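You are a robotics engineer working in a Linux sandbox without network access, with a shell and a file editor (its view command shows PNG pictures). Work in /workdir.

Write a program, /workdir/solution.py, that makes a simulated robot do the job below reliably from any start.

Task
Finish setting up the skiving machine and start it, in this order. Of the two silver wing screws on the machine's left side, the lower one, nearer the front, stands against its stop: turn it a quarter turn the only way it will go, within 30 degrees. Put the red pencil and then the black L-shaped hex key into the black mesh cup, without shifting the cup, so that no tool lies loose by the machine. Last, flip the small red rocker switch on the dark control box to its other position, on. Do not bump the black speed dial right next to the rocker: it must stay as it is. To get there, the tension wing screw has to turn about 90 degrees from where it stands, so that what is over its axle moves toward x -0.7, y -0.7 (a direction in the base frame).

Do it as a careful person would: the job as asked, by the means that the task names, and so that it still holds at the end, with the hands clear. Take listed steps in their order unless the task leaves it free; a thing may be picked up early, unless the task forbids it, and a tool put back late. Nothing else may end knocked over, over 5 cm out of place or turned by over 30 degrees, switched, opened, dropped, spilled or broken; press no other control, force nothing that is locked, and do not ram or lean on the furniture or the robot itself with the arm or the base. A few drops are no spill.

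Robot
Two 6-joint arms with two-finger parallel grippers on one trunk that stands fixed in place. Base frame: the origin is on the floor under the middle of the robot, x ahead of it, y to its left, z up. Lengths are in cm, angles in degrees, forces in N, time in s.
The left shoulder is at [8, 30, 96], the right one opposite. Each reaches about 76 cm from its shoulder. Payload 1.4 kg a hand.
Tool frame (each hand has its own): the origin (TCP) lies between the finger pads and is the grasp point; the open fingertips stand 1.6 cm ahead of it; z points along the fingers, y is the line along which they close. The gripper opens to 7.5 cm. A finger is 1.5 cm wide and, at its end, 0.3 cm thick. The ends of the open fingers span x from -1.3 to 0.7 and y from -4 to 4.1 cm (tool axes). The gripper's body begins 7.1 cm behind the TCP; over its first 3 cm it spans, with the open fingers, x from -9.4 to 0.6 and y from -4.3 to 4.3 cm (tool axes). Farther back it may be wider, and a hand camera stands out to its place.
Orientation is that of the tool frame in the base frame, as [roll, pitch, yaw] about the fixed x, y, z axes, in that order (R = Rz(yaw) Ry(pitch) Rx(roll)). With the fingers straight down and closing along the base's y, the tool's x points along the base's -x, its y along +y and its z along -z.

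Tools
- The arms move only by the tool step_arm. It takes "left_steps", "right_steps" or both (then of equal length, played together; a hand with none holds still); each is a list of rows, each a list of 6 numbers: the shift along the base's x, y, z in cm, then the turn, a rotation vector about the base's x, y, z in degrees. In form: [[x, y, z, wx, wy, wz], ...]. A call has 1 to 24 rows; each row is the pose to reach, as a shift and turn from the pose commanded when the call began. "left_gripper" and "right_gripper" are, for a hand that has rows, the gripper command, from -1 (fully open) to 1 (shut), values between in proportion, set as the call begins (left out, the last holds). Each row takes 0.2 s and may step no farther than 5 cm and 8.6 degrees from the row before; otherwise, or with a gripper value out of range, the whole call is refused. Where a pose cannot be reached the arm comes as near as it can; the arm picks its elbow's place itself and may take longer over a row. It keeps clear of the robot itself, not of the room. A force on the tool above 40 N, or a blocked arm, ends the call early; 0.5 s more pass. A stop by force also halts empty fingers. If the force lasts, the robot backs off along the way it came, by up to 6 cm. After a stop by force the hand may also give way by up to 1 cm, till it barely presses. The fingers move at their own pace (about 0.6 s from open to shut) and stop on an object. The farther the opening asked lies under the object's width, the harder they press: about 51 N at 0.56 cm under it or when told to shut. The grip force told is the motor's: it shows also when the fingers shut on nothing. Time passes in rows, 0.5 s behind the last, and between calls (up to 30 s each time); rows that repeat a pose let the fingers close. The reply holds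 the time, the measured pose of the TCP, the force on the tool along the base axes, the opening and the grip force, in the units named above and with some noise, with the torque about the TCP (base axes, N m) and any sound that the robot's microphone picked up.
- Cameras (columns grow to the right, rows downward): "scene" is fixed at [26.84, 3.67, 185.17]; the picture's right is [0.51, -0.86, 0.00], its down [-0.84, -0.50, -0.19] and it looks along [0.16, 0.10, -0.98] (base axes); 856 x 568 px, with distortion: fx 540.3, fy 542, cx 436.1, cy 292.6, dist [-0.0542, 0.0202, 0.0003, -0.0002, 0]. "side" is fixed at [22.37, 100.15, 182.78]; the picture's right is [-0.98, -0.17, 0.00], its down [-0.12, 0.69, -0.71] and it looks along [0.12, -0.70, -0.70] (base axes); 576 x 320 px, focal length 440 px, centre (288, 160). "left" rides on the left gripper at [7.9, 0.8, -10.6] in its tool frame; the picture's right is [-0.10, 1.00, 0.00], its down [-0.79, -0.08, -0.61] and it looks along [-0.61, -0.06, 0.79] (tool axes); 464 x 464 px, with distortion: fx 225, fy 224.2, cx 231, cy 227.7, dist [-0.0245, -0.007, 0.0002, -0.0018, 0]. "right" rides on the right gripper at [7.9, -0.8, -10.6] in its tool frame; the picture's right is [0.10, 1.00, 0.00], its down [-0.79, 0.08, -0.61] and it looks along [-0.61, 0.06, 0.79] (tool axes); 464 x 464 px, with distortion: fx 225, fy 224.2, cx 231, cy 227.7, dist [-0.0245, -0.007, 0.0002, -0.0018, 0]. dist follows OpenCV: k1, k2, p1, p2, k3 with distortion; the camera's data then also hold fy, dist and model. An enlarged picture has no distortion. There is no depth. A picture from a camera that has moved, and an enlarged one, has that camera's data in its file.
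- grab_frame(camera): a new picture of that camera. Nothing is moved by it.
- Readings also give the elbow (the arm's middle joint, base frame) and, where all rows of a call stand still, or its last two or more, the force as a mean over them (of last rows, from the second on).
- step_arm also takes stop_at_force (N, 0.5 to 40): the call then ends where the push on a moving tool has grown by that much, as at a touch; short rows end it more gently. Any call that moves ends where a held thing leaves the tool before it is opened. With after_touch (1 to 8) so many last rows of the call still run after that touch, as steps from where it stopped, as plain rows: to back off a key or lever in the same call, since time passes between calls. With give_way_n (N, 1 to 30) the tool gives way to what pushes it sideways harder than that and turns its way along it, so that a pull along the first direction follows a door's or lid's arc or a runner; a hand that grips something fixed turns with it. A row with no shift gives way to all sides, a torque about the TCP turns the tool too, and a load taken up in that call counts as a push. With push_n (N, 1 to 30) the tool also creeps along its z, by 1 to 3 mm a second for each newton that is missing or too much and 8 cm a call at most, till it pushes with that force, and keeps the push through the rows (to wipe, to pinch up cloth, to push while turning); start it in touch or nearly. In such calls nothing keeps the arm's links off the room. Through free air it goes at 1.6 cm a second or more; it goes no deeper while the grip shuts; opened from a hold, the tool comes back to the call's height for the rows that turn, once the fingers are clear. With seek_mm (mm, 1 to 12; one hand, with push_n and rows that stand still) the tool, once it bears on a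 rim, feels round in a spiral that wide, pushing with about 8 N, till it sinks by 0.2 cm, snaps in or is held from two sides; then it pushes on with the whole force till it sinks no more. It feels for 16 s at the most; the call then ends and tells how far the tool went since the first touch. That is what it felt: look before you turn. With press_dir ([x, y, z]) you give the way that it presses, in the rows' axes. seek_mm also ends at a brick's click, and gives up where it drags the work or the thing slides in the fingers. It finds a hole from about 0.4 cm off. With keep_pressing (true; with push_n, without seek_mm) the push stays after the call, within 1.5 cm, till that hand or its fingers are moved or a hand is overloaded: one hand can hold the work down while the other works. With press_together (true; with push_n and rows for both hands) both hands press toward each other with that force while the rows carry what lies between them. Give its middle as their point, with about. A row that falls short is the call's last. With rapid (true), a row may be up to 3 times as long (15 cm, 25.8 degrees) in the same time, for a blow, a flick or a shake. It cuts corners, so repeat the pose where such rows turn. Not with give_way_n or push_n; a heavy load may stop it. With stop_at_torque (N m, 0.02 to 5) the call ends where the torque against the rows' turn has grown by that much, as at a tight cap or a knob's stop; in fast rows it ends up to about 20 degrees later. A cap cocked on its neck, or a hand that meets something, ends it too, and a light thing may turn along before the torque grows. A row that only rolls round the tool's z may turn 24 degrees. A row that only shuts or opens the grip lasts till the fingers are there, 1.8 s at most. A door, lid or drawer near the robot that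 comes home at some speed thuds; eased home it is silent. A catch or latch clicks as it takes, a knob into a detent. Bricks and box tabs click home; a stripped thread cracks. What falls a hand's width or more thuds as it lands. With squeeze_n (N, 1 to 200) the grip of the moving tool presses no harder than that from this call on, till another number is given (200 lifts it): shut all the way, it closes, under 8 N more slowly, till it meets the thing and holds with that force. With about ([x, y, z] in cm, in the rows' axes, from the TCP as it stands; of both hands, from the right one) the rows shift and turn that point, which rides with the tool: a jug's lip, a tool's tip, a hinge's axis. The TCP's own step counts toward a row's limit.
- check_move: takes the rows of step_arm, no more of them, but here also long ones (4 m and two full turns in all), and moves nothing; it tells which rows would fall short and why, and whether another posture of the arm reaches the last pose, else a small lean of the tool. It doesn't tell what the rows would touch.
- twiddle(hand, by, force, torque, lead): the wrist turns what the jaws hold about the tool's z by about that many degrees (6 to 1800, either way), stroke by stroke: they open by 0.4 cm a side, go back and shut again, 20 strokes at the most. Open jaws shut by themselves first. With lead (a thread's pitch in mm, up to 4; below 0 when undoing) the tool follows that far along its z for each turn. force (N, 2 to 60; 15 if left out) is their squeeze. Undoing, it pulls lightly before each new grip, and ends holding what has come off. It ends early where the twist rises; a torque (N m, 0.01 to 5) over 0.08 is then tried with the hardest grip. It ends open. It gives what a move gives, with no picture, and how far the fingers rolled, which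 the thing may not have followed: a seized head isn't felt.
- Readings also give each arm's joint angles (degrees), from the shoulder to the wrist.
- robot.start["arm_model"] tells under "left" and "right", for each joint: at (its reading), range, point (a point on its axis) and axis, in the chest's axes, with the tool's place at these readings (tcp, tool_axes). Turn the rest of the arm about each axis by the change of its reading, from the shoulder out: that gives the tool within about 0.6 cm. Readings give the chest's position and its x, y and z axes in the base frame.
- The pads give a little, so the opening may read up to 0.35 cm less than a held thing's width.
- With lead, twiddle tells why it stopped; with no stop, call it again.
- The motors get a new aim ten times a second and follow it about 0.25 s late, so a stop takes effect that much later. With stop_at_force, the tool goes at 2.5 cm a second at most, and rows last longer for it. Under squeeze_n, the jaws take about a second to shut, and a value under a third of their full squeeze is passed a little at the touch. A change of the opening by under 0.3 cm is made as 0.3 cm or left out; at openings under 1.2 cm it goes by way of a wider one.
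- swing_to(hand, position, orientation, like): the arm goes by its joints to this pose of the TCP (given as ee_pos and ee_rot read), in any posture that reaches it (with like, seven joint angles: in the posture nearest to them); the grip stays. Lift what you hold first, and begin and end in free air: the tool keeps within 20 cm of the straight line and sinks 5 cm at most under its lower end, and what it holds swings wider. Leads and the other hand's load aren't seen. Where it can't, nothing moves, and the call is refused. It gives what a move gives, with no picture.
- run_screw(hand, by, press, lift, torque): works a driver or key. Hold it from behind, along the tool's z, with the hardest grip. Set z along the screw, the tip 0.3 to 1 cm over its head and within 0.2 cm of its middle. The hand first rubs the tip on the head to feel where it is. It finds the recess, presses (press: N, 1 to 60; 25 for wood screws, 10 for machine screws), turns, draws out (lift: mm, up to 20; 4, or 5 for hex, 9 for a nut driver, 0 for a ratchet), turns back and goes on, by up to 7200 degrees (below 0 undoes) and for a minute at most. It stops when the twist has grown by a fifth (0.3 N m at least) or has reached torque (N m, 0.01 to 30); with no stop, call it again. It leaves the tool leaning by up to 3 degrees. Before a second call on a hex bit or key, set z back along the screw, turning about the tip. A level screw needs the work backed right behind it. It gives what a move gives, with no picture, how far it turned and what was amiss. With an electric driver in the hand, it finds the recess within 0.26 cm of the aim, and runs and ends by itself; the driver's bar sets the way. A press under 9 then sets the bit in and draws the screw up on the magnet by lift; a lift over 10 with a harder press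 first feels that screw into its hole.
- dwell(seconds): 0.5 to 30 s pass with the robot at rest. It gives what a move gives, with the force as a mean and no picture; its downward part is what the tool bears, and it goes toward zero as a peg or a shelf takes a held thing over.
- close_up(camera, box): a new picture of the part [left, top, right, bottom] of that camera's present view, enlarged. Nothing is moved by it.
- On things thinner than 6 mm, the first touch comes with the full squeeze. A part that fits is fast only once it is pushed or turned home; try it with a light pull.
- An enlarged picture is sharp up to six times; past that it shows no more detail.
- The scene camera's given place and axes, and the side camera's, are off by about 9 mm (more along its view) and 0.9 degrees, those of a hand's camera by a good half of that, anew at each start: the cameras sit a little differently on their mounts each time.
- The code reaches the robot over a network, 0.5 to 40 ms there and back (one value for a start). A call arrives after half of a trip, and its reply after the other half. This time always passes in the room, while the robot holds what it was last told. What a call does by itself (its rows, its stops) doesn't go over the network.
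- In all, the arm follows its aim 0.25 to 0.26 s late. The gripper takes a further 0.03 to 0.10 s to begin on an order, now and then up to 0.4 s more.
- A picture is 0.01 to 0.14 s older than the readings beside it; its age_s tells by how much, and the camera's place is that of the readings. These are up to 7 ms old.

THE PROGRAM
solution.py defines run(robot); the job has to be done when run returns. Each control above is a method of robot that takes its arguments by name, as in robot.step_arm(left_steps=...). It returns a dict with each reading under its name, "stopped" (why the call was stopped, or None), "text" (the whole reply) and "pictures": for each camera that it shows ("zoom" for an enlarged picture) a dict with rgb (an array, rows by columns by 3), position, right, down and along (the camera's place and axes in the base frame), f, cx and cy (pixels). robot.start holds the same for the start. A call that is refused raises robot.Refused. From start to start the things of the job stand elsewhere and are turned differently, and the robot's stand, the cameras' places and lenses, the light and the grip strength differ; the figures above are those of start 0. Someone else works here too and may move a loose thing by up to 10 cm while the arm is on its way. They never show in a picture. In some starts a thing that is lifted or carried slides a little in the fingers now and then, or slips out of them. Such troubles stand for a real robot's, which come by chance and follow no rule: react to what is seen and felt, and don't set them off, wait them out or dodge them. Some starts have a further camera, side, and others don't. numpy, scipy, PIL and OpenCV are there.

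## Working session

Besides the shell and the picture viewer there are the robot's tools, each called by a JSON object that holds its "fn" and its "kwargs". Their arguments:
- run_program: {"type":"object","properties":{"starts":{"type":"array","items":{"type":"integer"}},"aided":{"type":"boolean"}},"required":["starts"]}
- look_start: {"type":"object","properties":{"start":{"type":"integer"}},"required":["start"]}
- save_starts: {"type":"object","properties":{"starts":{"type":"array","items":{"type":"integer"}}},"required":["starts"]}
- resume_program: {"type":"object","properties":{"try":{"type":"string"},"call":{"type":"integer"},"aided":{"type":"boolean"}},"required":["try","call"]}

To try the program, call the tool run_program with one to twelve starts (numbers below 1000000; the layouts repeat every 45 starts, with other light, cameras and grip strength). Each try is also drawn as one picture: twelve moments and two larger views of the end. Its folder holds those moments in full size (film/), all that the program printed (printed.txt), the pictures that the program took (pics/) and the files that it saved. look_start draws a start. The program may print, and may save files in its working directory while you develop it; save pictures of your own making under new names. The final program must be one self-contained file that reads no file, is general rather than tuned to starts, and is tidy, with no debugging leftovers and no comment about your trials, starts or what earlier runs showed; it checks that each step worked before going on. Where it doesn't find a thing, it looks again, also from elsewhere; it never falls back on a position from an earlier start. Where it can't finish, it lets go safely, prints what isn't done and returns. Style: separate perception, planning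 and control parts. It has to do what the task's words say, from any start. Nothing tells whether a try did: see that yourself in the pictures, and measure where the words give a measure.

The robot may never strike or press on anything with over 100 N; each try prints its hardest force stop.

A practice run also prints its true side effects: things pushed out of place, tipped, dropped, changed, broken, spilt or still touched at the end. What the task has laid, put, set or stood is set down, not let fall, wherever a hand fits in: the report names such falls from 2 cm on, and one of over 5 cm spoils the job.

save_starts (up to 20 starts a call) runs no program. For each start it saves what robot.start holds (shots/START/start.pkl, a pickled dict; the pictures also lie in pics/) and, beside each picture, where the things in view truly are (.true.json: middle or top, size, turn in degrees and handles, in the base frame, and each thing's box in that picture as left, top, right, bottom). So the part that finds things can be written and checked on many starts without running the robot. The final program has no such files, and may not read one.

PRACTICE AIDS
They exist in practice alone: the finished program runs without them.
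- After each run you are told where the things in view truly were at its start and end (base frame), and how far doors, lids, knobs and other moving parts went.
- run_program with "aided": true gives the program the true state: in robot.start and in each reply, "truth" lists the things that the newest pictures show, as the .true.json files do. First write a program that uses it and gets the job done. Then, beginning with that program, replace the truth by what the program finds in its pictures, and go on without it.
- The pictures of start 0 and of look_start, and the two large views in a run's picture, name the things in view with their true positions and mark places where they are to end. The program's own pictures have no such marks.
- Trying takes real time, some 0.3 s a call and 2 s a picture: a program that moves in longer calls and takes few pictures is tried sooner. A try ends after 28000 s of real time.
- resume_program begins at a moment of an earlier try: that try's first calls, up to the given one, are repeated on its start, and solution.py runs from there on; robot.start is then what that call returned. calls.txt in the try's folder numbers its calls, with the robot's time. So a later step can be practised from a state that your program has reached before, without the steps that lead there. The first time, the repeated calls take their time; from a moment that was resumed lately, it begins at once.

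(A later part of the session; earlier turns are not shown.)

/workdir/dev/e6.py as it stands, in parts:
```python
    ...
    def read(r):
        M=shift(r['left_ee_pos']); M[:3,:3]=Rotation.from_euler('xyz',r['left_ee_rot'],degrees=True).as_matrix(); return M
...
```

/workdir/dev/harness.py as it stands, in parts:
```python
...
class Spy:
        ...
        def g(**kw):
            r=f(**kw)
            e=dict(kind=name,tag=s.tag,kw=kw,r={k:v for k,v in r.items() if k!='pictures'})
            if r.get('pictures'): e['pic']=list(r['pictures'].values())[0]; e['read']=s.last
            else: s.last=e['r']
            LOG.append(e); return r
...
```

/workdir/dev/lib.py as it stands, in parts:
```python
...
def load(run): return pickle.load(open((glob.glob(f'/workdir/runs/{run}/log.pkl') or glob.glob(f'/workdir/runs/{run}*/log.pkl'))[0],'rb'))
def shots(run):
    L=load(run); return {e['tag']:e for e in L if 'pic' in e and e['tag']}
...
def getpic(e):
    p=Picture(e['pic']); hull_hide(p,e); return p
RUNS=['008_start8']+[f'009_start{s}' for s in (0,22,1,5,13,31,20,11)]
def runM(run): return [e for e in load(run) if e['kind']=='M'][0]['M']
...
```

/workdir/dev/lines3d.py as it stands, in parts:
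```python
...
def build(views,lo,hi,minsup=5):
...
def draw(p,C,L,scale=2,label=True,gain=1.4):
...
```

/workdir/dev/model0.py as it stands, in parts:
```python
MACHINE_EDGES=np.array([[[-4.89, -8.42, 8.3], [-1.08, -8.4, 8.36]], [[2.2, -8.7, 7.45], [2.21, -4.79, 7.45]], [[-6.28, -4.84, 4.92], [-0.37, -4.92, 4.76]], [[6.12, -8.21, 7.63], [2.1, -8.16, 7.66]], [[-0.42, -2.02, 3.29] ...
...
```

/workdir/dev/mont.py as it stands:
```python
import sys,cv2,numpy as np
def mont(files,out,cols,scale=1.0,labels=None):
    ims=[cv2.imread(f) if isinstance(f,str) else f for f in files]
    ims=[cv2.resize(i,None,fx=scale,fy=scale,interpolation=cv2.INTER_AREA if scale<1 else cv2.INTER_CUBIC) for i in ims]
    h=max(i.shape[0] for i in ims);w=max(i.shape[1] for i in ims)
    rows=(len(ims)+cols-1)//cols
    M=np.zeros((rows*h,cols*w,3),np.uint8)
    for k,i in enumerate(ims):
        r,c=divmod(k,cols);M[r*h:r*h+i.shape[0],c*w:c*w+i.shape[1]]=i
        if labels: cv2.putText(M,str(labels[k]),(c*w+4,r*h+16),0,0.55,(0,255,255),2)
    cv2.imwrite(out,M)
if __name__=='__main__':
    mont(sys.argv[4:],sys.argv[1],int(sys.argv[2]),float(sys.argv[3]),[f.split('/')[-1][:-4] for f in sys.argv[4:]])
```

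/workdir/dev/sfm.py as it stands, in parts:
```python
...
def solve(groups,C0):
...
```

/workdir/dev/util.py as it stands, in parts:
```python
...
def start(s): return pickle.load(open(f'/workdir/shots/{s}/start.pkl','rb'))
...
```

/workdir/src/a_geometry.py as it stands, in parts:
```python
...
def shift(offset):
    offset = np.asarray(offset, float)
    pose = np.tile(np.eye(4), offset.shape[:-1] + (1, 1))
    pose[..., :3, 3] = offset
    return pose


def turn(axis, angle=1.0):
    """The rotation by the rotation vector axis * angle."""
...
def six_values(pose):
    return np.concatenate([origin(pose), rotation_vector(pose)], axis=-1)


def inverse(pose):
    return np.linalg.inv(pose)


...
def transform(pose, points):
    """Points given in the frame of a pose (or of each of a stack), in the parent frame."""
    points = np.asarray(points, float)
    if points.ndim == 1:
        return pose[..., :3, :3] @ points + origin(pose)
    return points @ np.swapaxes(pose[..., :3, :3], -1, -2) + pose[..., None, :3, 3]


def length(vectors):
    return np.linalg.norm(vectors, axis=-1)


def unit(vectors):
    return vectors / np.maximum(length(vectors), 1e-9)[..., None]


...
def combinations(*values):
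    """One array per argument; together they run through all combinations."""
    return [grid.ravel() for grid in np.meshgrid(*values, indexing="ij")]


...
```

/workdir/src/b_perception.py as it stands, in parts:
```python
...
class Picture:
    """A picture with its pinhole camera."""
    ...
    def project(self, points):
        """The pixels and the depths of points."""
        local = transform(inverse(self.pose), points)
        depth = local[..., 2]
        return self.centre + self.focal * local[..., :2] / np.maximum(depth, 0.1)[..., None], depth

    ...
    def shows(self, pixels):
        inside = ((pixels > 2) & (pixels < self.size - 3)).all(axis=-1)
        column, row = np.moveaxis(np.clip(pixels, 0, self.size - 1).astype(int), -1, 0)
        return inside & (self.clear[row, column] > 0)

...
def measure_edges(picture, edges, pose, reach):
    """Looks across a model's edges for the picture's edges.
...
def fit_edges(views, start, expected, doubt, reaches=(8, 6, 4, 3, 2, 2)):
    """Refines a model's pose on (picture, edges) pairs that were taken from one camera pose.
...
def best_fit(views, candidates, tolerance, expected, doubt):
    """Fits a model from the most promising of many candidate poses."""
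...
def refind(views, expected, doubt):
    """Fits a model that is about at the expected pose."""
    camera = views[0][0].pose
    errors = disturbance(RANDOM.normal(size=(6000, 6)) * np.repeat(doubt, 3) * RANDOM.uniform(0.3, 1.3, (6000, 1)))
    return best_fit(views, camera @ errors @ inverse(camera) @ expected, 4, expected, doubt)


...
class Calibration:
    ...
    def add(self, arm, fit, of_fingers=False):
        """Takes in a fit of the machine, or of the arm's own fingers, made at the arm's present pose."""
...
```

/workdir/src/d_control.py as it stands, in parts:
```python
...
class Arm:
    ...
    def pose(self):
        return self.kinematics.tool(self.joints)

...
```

```bash
cd /workdir/dev && cat > lines4.py <<'E'
import pickle,glob,sys
from lines3d import *
S=pickle.load(open('sfm3.pkl','rb')); logs={}
def P(run,t):
    if run not in logs: logs[run]={e['tag']:e for e in pickle.load(open(f'/workdir/runs/{run}/log.pkl','rb')) if 'pic' in e}
    return logs[run][t]['pic']
if sys.argv[1]=='b':
    V=[(P(*g),C) for g,C in zip(S['G'],S['C']) if g[1][1]=='b']
    L=build(V,(-30,-60,-5.8),(-15,-41,3),6); pickle.dump(L,open('lines_b.pkl','wb'))
    mont([draw(*V[k],[(i,l) for i,l in enumerate(L)],1.5,False) for k in(0,3,9,12,18,21)],'/workdir/v/b.png',3)
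else:
    V=[(P(*g),C) for g,C in zip(S['G'],S['C']) if g[1][1]=='m']
    L=build(V,(-20,-46,-5.8),(25,2,30),9); pickle.dump(L,open('lines_m.pkl','wb'))
    mont([draw(*V[k],[(i,l) for i,l in enumerate(L) if k in l['views']],1.5,False) for k in(5,8,22,27,38,55)],'/workdir/v/a.png',3)
print(len(L))
E
(OMP_NUM_THREADS=1 python3 lines4.py b &  OMP_NUM_THREADS=1 timeout 570 python3 lines4.py m; wait)
```

```text
87
298
```

View /workdir/v/b.png

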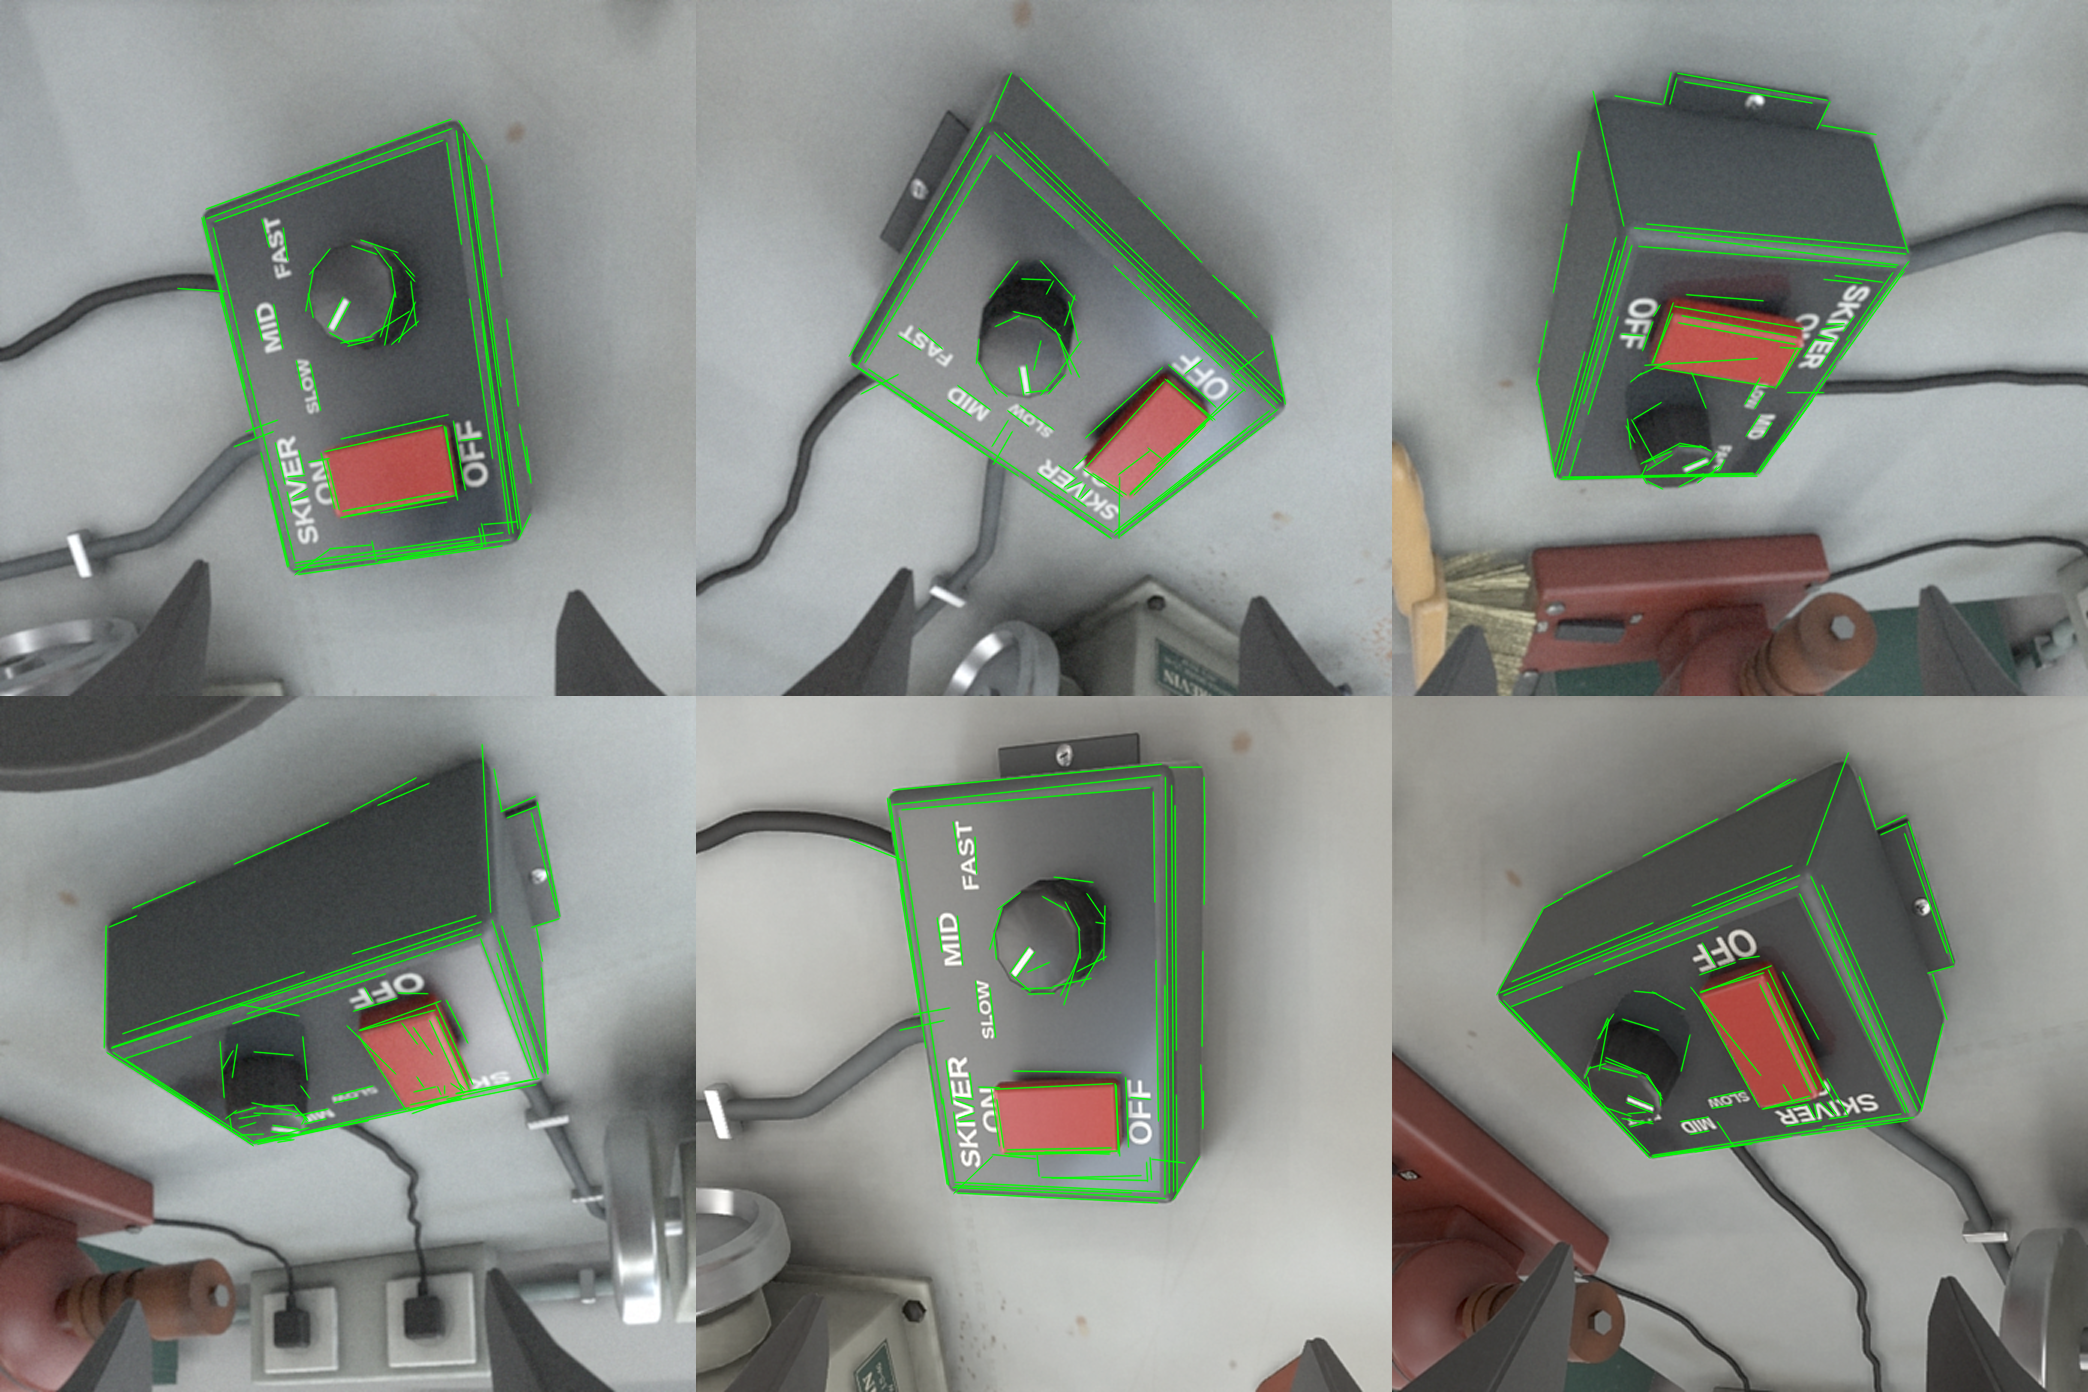

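View /workdir/v/a.png

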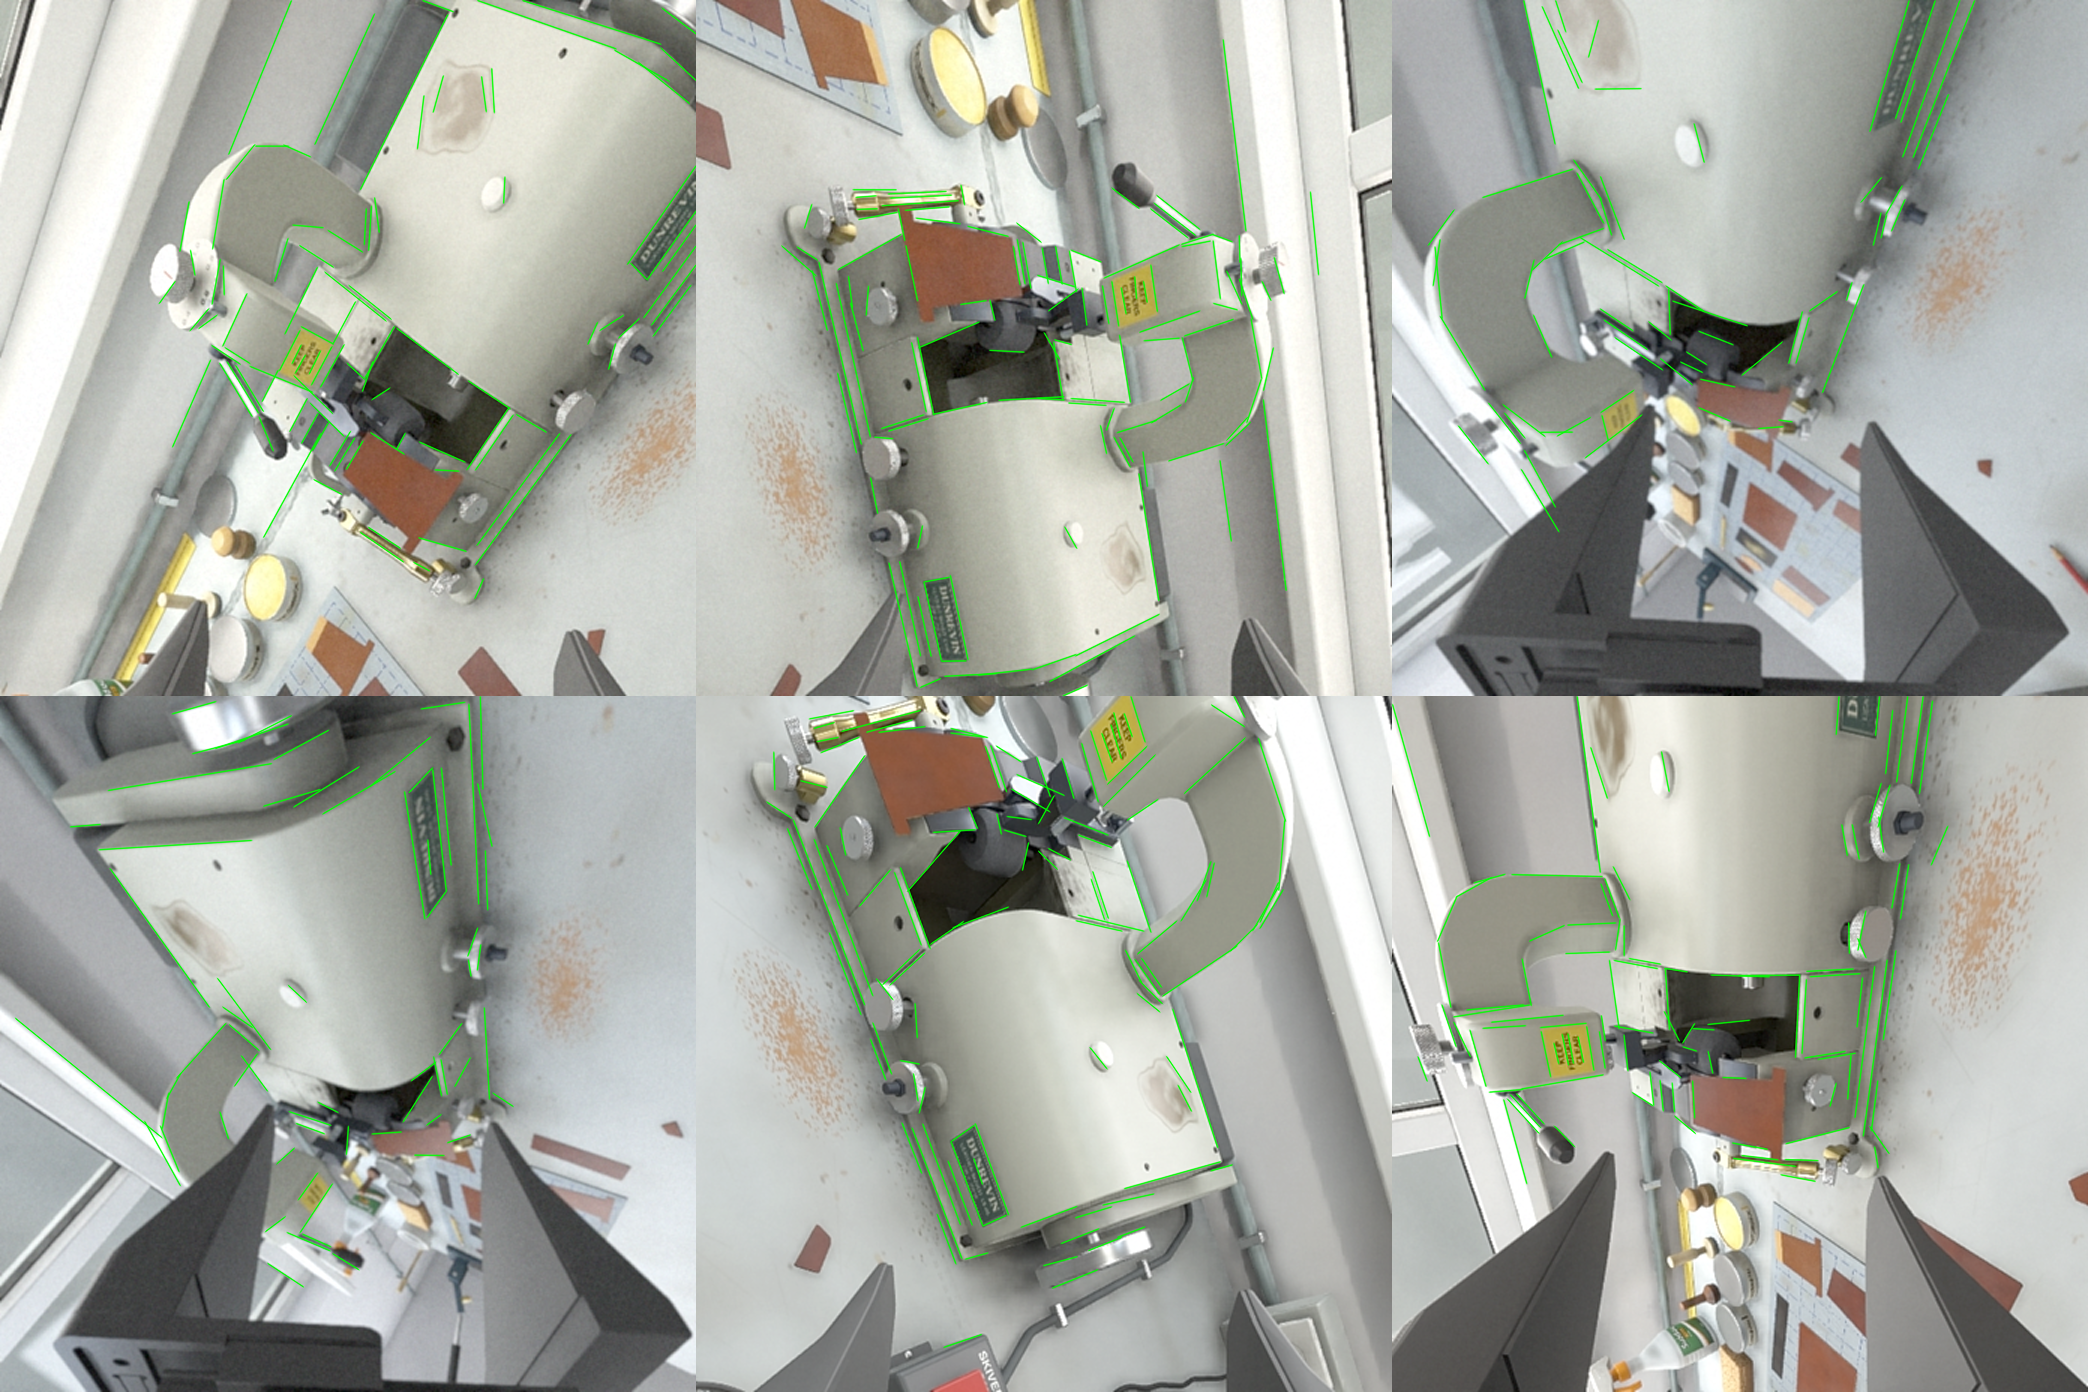

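```bash
cd /workdir/dev && python3 - <<'E'
from lib import *
L=pickle.load(open('lines_b.pkl','rb'))
for i,l in enumerate(L):
    if length(l['A']-l['B'])>1.5: print(i,l['A']-(-22.7,-47.3,-5.3),l['B']-(-22.7,-47.3,-5.3),l['nv'],round(l['pol'],1))
E
cat > views.py <<'E'
from lib import *
exec(open('model0.py').read())
Lm=pickle.load(open('lines_m.pkl','rb'))
E2=np.array([(l['B'],l['A']) if l['pol']>0 else (l['A'],l['B']) for l in Lm if abs(l['pol'])>.5])
U=np.concatenate([MACHINE_EDGES,E2]); U=U[(U[...,0].max(1)<14)&(U[...,1].max(1)<3)]
def pic(e,C):
    p=getpic(e); p.pose=C; return p
if __name__=='__main__':
    import re
    S=pickle.load(open('sfm3.pkl','rb')); S=dict(zip(S['G'],S['C'])); old=pickle.load(open('poses1.pkl','rb')); V=[]
    runs=RUNS+['010_start8']+[f'011_start{s}' for s in (13,22,16,39)]+[f'013_start{s}' for s in (0,1,14,7)]
    for run in runs[int(sys.argv[1])::2]:
        P=shots(run); M=runM(run)
        for t,e in P.items():
            if re.fullmatch(r'(l\d|r\d|[LR]m\d|pre|at|axial1w)',t): tags=[t,t+'f']
            elif re.fullmatch(r'[vp]\d',t): tags=[t,t[0]+'f'+t[1]]
            elif re.fullmatch(r'svz\d',t): tags=[t,'sv'+t[3]]
            else: continue
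            C=S.get((run,t)); doubt=(.3,.4)
            if C is None and (run,t) in old and old[run,t][1]>.35: C=old[run,t][0]
            if C is None: C=inverse(M)@Picture(e['pic']).pose; doubt=(1.5,3.5)
            ps=[pic(P[k],C) for k in tags]
            if ps[0].shows(ps[0].project(U.mean(1))[0]).sum()<60: continue
            vs=[(p,U) for p in ps]
            f=refind(vs,np.eye(4),doubt) if doubt[0]>1 else fit_edges(vs,np.eye(4),np.eye(4),(1,2))
            V.append(dict(run=run,tag=t,es=[{k:P[x][k] for k in('pic','kw','read')} for x in tags],C=inverse(f.pose)@C,share=f.share,C0=inverse(M)@Picture(e['pic']).pose))
    for v in V:
        for e in v['es']: e['read']={k:x for k,x in e['read'].items() if k not in('truth','text')}
    pickle.dump(V,open(f'views{sys.argv[1]}.pkl','wb'))
    for k in sorted({v['tag'][:2] if v['tag'][0] in 'LRs' else v['tag'] for v in V}): print(k,np.sort([v['share'] for v in V if v['tag'].startswith(k)])[[0,-1]].round(2),end=' ')
E
export OMP_NUM_THREADS=1; (python3 views.py 0 & python3 views.py 1; wait)
```

```text
0 [-3.62 -8.42  4.45] [-3.64  2.55  4.46] 15 -0.1
1 [4.63 2.91 4.22] [-3.28  2.93  4.12] 21 0.8
2 [-3.01  3.09  4.13] [4.5  3.12 4.22] 17 1.0
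3 [-3.42  2.71  4.17] [-3.41 -8.6   4.27] 18 1.0
4 [-3.33  2.68  4.41] [-3.44 -3.71  4.6 ] 7 0.3
5 [ 4.32 -0.18  4.67] [ 4.32 -8.22  4.7 ] 22 0.5
6 [ 4.59 -8.87  4.36] [-3.33 -8.88  4.33] 24 0.7
7 [-3.14  2.62  4.37] [4.41 2.64 4.43] 19 0.3
8 [-3.31 -8.65  4.37] [ 4.5  -8.53  4.65] 8 1.0
9 [-1.9  -1.07  5.16] [ 1.78 -1.02  5.81] 21 0.7
10 [4.4  2.75 4.46] [-2.1   2.79  4.13] 6 0.3
11 [ 4.28 -8.39  4.59] [-3.06 -8.41  4.54] 12 1.0
12 [-3.16 -4.37  4.56] [-3.17  0.23  4.52] 18 1.0
13 [1.88 1.16 5.42] [-1.86  1.13  4.84] 17 0.5
14 [1.62 1.11 5.68] [-1.7   1.09  5.1 ] 8 0.6
15 [ 4.79 -1.89  4.34] [ 4.8  -6.44  4.39] 16 0.5
16 [ 4.65 -1.38  4.5 ] [4.58 2.69 4.61] 18 0.1
17 [-1.97  1.13  5.08] [-1.99 -1.    5.07] 18 0.9
18 [-3.63 -7.98  4.13] [-3.66 -1.8   4.13] 9 1.0
19 [-1.56  3.87  0.07] [2.75 3.89 0.22] 15 0.5
20 [-3.52 -8.8   4.31] [-3.53 -8.78  0.34] 15 1.0
21 [-1.77  0.91  5.19] [1.64 0.92 5.76] 16 1.0
22 [4.79 2.77 4.32] [ 4.85 -0.14  4.17] 10 0.5
23 [-3.63 -3.96  0.27] [-3.65 -1.04  0.28] 17 0.8
24 [4.35 2.53 4.51] [ 4.33 -0.34  4.55] 8 -0.3
25 [-3.16 -5.8   4.55] [-3.16 -8.32  4.59] 17 -1.0
26 [2.26 3.85 0.35] [-1.32  3.68  0.08] 6 -1.0
28 [ 4.62 -3.46  4.58] [ 4.68 -8.68  4.45] 7 -0.1
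30 [ 1.62 -1.27  4.61] [-2.1  -1.33  4.9 ] 6 1.0
34 [ 4.83 -6.11  4.25] [ 4.82 -8.7   4.32] 7 1.0
36 [4.65 3.03 0.49] [4.56 3.09 4.34] 9 1.0
39 [-1.53  1.32  4.61] [0.75 1.32 4.68] 10 1.0
42 [-1.95  1.29  4.86] [-1.93 -1.04  5.02] 6 1.0
46 [-3.65 -5.27  0.31] [-3.62 -7.63  0.25] 12 -0.9
47 [-3.65 -0.47  4.06] [-3.7   2.66  4.19] 7 1.0
49 [-1.81 -4.23  6.46] [-0.44 -3.95  5.92] 6 -0.7
50 [-3.54  2.92 -0.11] [-3.55  2.96  4.12] 9 0.5
57 [1.72 0.85 5.8 ] [ 1.67 -0.77  6.04] 11 0.8
59 [ 1.95 -1.    5.74] [1.87 0.79 5.79] 8 1.0
60 [-3.6  -0.43  0.21] [-3.68  1.35  0.16] 7 1.0
63 [-1.05 -5.58  2.46] [-1.14 -4.17  3.13] 6 0.3
69 [2.91 3.15 0.23] [4.78 3.07 0.19] 6 1.0
73 [-0.4  -6.57  5.08] [-1.04 -6.28  3.51] 7 0.1
77 [ 8.05 -7.7   1.34] [ 5.91 -7.03  1.82] 7 -0.1
82 [ 5.86 -1.99  0.63] [ 7.56 -1.74  1.  ] 6 1.0
Lm [0.42 0.54] Rm [0.45 0.58] at [0.26 0.48] axial1w [0.32 0.36] l0 [0.5  0.57] l1 [0.45 0.51] l2 [0.35 0.37] p0 [0.44 0.49] p1 [0.33 0.45] p2 [0.19 0.33] pre [0.22 0.51] r0 [0.48 0.51] r1 [0.46 0.49] r2 [0.41 0.42] r3 [0.44 0.46] sv [0.49 0.62] v0 [0.52 0.55] v1 [0.46 0.51] v2 [0.47 0.55] v3 [0.33 0.39] Traceback (most recent call last):
  File "/workdir/dev/views.py", line 22, in <module>
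    ps=[pic(P[k],C) for k in tags]
            ~^^^
KeyError: 'axial1wf'
```

```bash
cd /workdir/dev && sed -i 's/ps=\[pic(P\[k\],C) for k in tags\]/tags=[k for k in tags if k in P]; ps=[pic(P[k],C) for k in tags]/' views.py && ls -la views?.pkl; export OMP_NUM_THREADS=1; for k in 0 1; do [ -f views$k.pkl ] || python3 views.py $k; done; ls -la views?.pkl
```

```text
-rw-r--r-- 1 agent agent 125539327 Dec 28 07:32 views0.pkl
Lm [0.47 0.55] Rm [0.39 0.56] at [0.36 0.43] axial1w [0.33 0.38] l0 [0.54 0.56] l1 [0.46 0.51] l2 [0.24 0.39] p0 [0.48 0.53] p1 [0.43 0.48] p2 [0.29 0.35] pre [0.44 0.5 ] r0 [0.48 0.51] r1 [0.45 0.47] r2 [0.38 0.44] r3 [0.45 0.46] sv [0.5  0.61] v0 [0.52 0.57] v1 [0.46 0.52] v2 [0.52 0.54] v3 [0.35 0.39] -rw-r--r-- 1 agent agent 125539327 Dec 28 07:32 views0.pkl
-rw-r--r-- 1 agent agent 128775280 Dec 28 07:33 views1.pkl
```

```bash
cd /workdir/dev && cat > select_edges.py <<'E'
from views import *
V=pickle.load(open('views0.pkl','rb'))+pickle.load(open('views1.pkl','rb'))
def cls(t): return 'A' if t in('l2','v3','axial1w') else 'P' if t in('p0','p1','p2','pre','at') else 'L' if t in('l1','v1','v2') else 'R' if t[0] in 'rR' else 'F'
V=[v for v in V if v['share']>(.28 if cls(v['tag']) in 'AP' else .38)]
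for v in V: v['ps']=[pic(e,v['C']) for e in v['es']]; v['c']=cls(v['tag'])
I=np.eye(4)
def refine(E):
    A=np.zeros((len(E),6,6));b=np.zeros((len(E),6)); way=E[:,1]-E[:,0]
    for v in V:
        for p in v['ps']:
            pts,nrm,off,idx=measure_edges(p,E,I,2); ok=np.isfinite(off); pts,nrm,off,idx=pts[ok],nrm[ok],off[ok],idx[ok]
            loc=transform(inverse(p.pose),pts); J=(np.column_stack([nrm,-(nrm*loc[:,:2]).sum(1)/loc[:,2]])*p.focal/loc[:,2:])@p.pose[:3,:3].T
            t=(((pts-E[idx,0])*way[idx]).sum(1)/(way[idx]**2).sum(1))[:,None]; J=np.hstack([J*(1-t),J*t]); w=1/(1+(off/.8)**2)
            np.add.at(A,idx,w[:,None,None]*J[:,:,None]*J[:,None]); np.add.at(b,idx,(w*off)[:,None]*J)
    u=unit(way); k=np.trace(A,axis1=1,axis2=2)[:,None,None]
    for s in(slice(0,3),slice(3,6)): A[:,s,s]+=(k+1)*u[:,:,None]*u[:,None]
    return E+np.linalg.solve(A+np.eye(6)*(k*.004+300),b[...,None]).reshape(-1,2,3)
def repose(E):
    for v in V:
        f=fit_edges([(p,E) for p in v['ps']],I,I,(1,2),(3,2,2)); v['C']=inverse(f.pose)@v['C']; v['share']=f.share
        for p in v['ps']: p.pose=v['C']
    print({c:round(np.mean([v['share'] for v in V if v['c']==c]),3) for c in 'FRLAP'},flush=True)
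if __name__=='__main__':
    E=U.copy(); print(len(E),{c:sum(v['c']==c for v in V) for c in 'FRLAP'})
    for it in range(3): E=refine(E); repose(E)
    T=np.zeros((len(V),len(E)));Fd=T.copy();H=np.zeros((len(V),len(E),6,6))
    for i,v in enumerate(V):
        for p in v['ps']:
            pts,nrm,off,idx=measure_edges(p,E,I,2); ok=np.abs(off)<1.2; np.add.at(T[i],idx,1); np.add.at(Fd[i],idx,ok)
            loc=transform(inverse(p.pose),pts); J=np.column_stack([nrm,-(nrm*loc[:,:2]).sum(1)/loc[:,2]])*p.focal/loc[:,2:]; J=np.hstack([J,np.radians(np.cross(loc,J))])
            np.add.at(H[i],idx[ok],J[ok,:,None]*J[ok,None]*.25)
    pickle.dump(dict(E=E,T=T,F=Fd,H=H,c=[v['c'] for v in V],C=[v['C'] for v in V]),open('stats.pkl','wb'))
E
OMP_NUM_THREADS=2 python3 select_edges.py
```

```text
591 {'F': 56, 'R': 58, 'L': 27, 'A': 18, 'P': 33}
{'F': np.float64(0.551), 'R': np.float64(0.501), 'L': np.float64(0.528), 'A': np.float64(0.401), 'P': np.float64(0.472)}
{'F': np.float64(0.561), 'R': np.float64(0.51), 'L': np.float64(0.542), 'A': np.float64(0.418), 'P': np.float64(0.495)}
{'F': np.float64(0.566), 'R': np.float64(0.515), 'L': np.float64(0.55), 'A': np.float64(0.425), 'P': np.float64(0.511)}
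```

```bash
cd /workdir/dev && cat > pick_edges.py <<'E'
from select_edges import *
S=pickle.load(open('stats.pkl','rb')); E,T,F,H,c=S['E'],S['T'],S['F'],S['H'],np.array(S['c'])
for v,C in zip(V,S['C']):
    v['C']=C
    for p in v['ps']: p.pose=C
w=np.array([{'F':1,'R':1,'L':.7,'A':.8,'P':1.2}[k]/(c==k).sum() for k in c])
mid=E.mean(1); ln=length(E[:,1]-E[:,0]); u=unit(E[:,1]-E[:,0])
leather=(mid[:,0]>-14.5)&(mid[:,0]<-5.5)&(mid[:,1]>-12)&(mid[:,1]<-3.9)&(mid[:,2]>3.6)&(mid[:,2]<8.2)
table=(mid[:,2]<-5.15)&((mid[:,0]<-17)|(mid[:,1]>.5))
screw=(length(mid[:,[0,2]])<1.6)&(mid[:,1]>-.1)
ok=~leather&~table&~screw&(ln>.8)
sel=[]; Hs=np.tile(np.eye(6),(len(c),1,1)); Fs=np.zeros(len(c))+5; Ts=Fs*2
def J(Hs,Fs,Ts): return np.tensordot(w,np.linalg.slogdet(Hs)[1]+6*np.log(Fs)+22*np.log(Fs/Ts),1)
for k in range(int(sys.argv[1])):
    idx=np.flatnonzero(ok); g=J(Hs[:,None]+H[:,idx],Fs[:,None]+F[:,idx],Ts[:,None]+T[:,idx]); j=idx[g.argmax()]
    sel.append(j); Hs=Hs+H[:,j]; Fs=Fs+F[:,j]; Ts=Ts+T[:,j]
    d=mid-mid[j]; along=d@u[j]; ok&=~((u@u[j]>.95)&(length(d-along[:,None]*u[j])<.45)&(np.abs(along)<.4*(ln+ln[j])))
for k in 'FRLAP': print(k,'found',np.percentile(Fs[c==k],[0,50]),'share',np.percentile((Fs/Ts)[c==k],[0,50]))
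Es=E[sel].round(2); pickle.dump(Es,open('sel.pkl','wb'))
pk=[np.flatnonzero(c==k)[n] for k,n in(('F',3),('R',20),('L',5),('A',3),('P',4),('P',20))]
mont([draw(V[i]['ps'][0],Es,I,1.1,labels=range(len(Es))) for i in pk],'/workdir/v/a.png',3)
E
OMP_NUM_THREADS=2 python3 pick_edges.py 111
```

```text
F found [273. 356.] share [0.62 0.75]
R found [208.  318.5] share [0.53 0.66]
L found [340. 390.] share [0.69 0.73]
A found [223. 355.] share [0.56 0.61]
P found [253. 370.] share [0.5  0.75]
```

View /workdir/v/a.png

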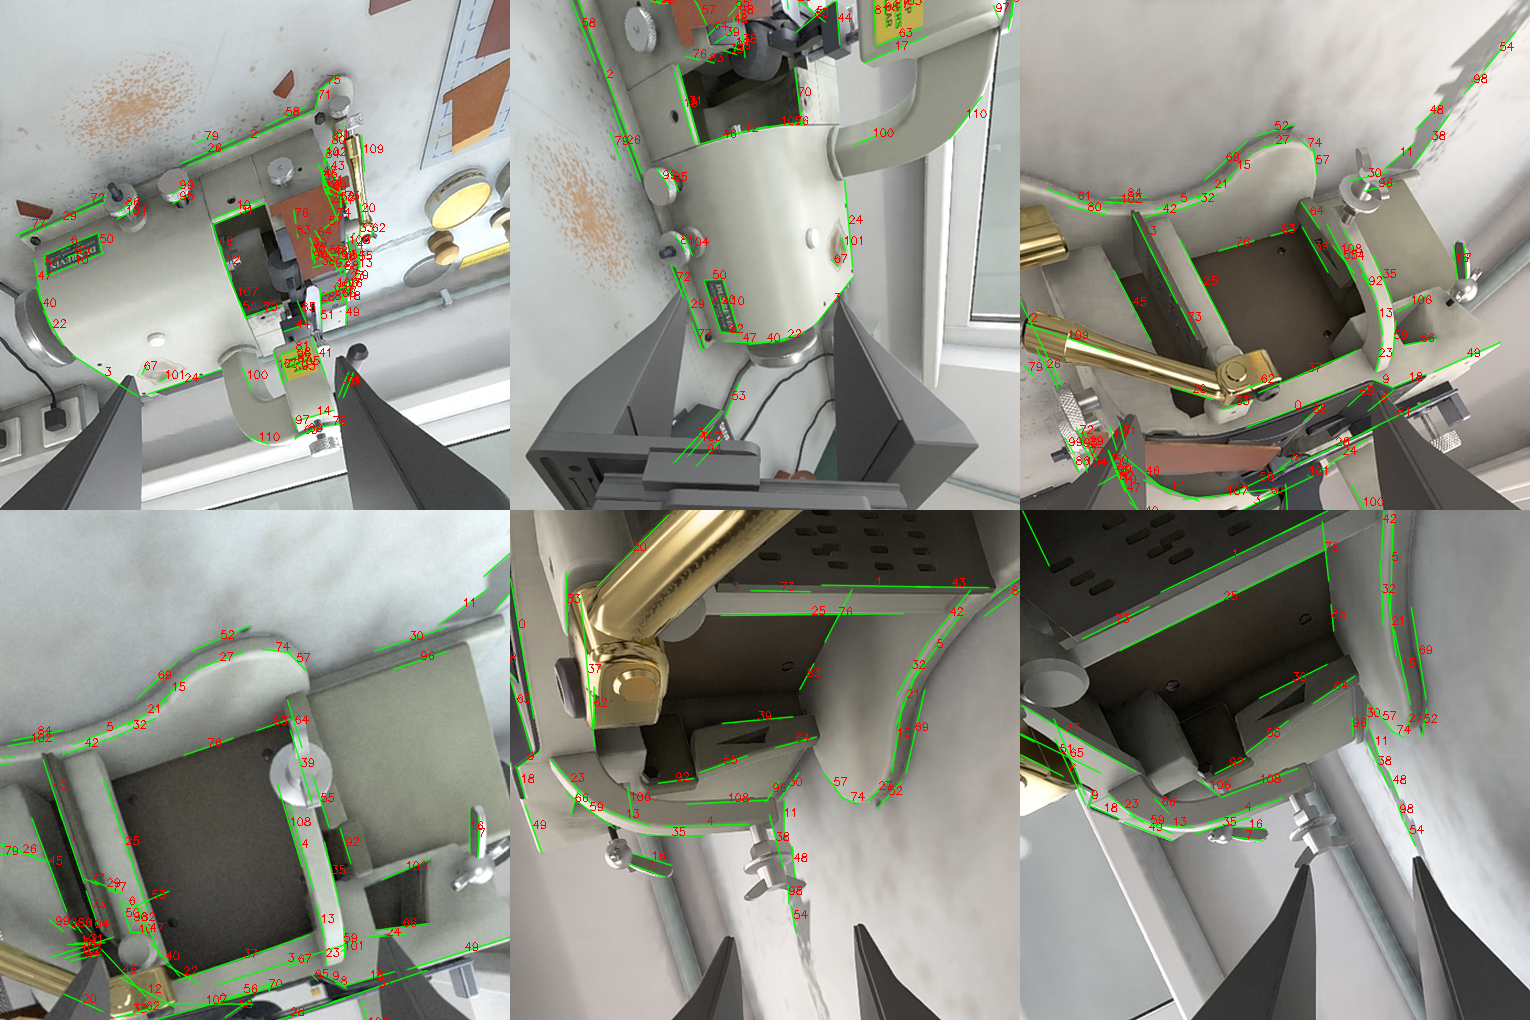

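```bash
cd /workdir/dev && python3 - <<'E'
import pickle,numpy as np
E=pickle.load(open('sel.pkl','rb'))
for i in (11,38,48,98,54,53,103,94,7,16,67,101,30,96,52,84,79,72,77): print(i,E[i].ravel())
E
```

```text
11 [ 9.28 -4.38 -5.28  7.93 -5.74 -5.28]
38 [10.41 -6.08 -5.26 10.82 -2.91 -5.29]
48 [ 9.68 -1.92 -5.32  8.64 -3.38 -5.26]
98 [10.98 -1.83 -5.32 11.53 -0.79 -5.26]
54 [11.39 -0.67 -5.29 11.93  1.01 -5.31]
53 [-15.32 -49.36  -4.57 -10.32 -46.7   -4.6 ]
103 [-20.28 -44.52  -0.67 -24.65 -44.56  -0.7 ]
94 [-24.53 -46.11  -0.33 -20.7  -46.06   0.11]
7 [ 5.76 -3.08  4.03  5.76 -2.19  2.66]
16 [ 5.75 -2.65  2.21  5.71 -3.49  3.74]
67 [ -0.24 -32.1    7.68   1.87 -33.81   7.75]
101 [  5.68 -32.97   7.77   4.72 -30.65   7.75]
30 [ 8.27 -6.01 -5.2   5.35 -5.97 -5.25]
96 [ 5.85 -5.91 -4.32  8.15 -5.9  -4.28]
52 [ 0.07 -1.58 -5.36 -1.99 -1.71 -5.31]
84 [-7.27 -3.63 -5.28 -9.03 -3.23 -5.33]
79 [-15.68 -14.42  -5.26 -15.51 -16.62  -5.52]
72 [-14.56 -27.16  -5.04 -14.56 -31.18  -4.97]
77 [-14.63 -34.49  -4.94 -14.62 -38.61  -4.91]
```

```bash
cd /workdir/dev && python3 - <<'E'
s=open('pick_edges.py').read()
s=s.replace("ok=~leather&~table&~screw&(ln>.8)","table|=(mid[:,2]<-5.15)&(mid[:,0]>8)\nother=(mid[:,1]<-43)|(mid[:,0]<-18)|((np.abs(mid[:,0]-5.8)<1.2)&(mid[:,1]>-3.9)&(mid[:,2]<5.6))|((np.abs(mid[:,2]-7.7)<.2)&(mid[:,1]<-28)&(mid[:,1]>-35)&(mid[:,0]>-2)&(mid[:,0]<6.5))\nok=~leather&~table&~screw&~other&(ln>.8)")
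open('pick_edges.py','w').write(s)
E
OMP_NUM_THREADS=2 python3 pick_edges.py 96
cat > t9.py <<'E'
from lib import *
E=pickle.load(open('sel.pkl','rb'))
def standing_poses(picture, middle, height, step, yaws):
    x,y=combinations(np.arange(10,110,step),np.arange(-80,100,step))
    spots=np.column_stack([x,y,np.full(len(x),height+middle[2])]); pix,depth=picture.project(spots)
    spots=spots[picture.shows(pix)&(depth>10)]
    return (shift(spots)[:,None]@turn(Z,yaws)@shift(-np.array(middle))).reshape(-1,4,4)
runs=RUNS+['010_start8']+[f'011_start{s}' for s in (13,22,16,39)]+[f'013_start{s}' for s in (0,1,14,7)]
for run in runs[int(sys.argv[1])::2]:
    P=shots(run); M=runM(run); print(run,end=' ')
    for k in '01':
        ps=[getpic(P['sv'+k]),getpic(P['svz'+k])]; t=time.time()
        C=standing_poses(ps[0],(-4,-14,5),83.3,1.5,np.arange(-80,81,5))
        f=best_fit([(p,E) for p in ps],C,3,None,(3,8)); d=six_values(inverse(M)@f.pose)
        print(f'| {len(C)} {time.time()-t:.0f}s {f.found} {f.share:.2f} {length(d[:3]):.1f} {length(d[3:]):.1f}',end=' ')
    print(flush=True)
E
export OMP_NUM_THREADS=1; (python3 t9.py 0 >/tmp/a & python3 t9.py 1 >/tmp/b; wait); cat /tmp/a /tmp/b
```

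```text
F found [249. 313.] share [0.59 0.74]
R found [188. 288.] share [0.53 0.66]
L found [315. 355.] share [0.69 0.73]
A found [219.  338.5] share [0.58 0.63]
P found [238. 338.] share [0.5  0.71]
008_start8 | 119856 5s 264 0.74 1.0 0.3 | 89496 4s 71 0.20 56.3 15.7 
009_start22 | 120153 5s 58 0.19 93.9 90.3 | 89694 4s 35 0.25 87.8 75.1 
009_start5 | 120120 5s 52 0.24 81.2 3.5 | 89166 4s 312 0.74 1.9 2.0 
009_start31 | 120153 5s 43 0.20 72.7 5.1 | 88242 3s 304 0.80 0.8 3.4 
009_start11 | 119889 5s 50 0.20 73.0 2.3 | 89595 4s 245 0.77 0.6 0.8 
011_start13 | 120252 5s 149 0.39 5.5 6.5 | 89067 4s 55 0.17 37.5 79.0 
011_start16 | 120384 5s 42 0.20 74.9 4.3 | 88638 3s 263 0.69 1.4 2.3 
013_start0 | 120549 4s 49 0.21 64.7 6.1 | 88770 4s 259 0.71 1.9 1.6 
013_start14 | 120648 5s 42 0.19 89.9 1.7 | 88770 4s 307 0.78 1.2 2.4 
009_start0 | 120285 5s 53 0.25 65.1 14.3 | 88341 4s 258 0.70 1.9 1.6 
009_start1 | 120219 5s 299 0.76 1.0 2.5 | 89958 4s 66 0.66 3.1 3.9 
009_start13 | 120549 5s 153 0.39 4.3 3.2 | 88605 4s 55 0.17 38.6 74.6 
009_start20 | 120417 4s 308 0.77 1.7 2.1 | 88473 3s 44 0.17 61.5 81.4 
010_start8 | 119394 4s 264 0.73 1.0 0.2 | 89496 3s 76 0.21 37.9 79.9 
011_start22 | 120252 5s 62 0.20 94.3 93.9 | 89694 3s 37 0.22 70.8 4.6 
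011_start39 | 120087 4s 303 0.77 4.4 3.4 | 89034 3s 60 0.19 37.8 76.0 
013_start1 | 119889 4s 301 0.77 1.0 2.5 | 90057 4s 68 0.67 3.1 3.7 
013_start7 | 120648 5s 293 0.73 3.3 3.7 | 89628 4s 59 0.16 51.7 19.5 
```

```bash
cd /workdir/dev && python3 - <<'E'
from util import *
ims=[];lab=[]
for s in (1,2,3,4,5,6,7,8,9,10,11,13,14,15,16,17):
    p=start(s)['pictures']['scene']; im=p['rgb'][...,::-1]; ims.append(cv2.resize(im,(360,int(360*im.shape[0]/im.shape[1])),interpolation=cv2.INTER_AREA)); lab.append(f"{s} {np.round(p['position']).astype(int)}")
mont(ims,'/workdir/v/a.png',4,1,lab)
E
```

```text
(no output)
```

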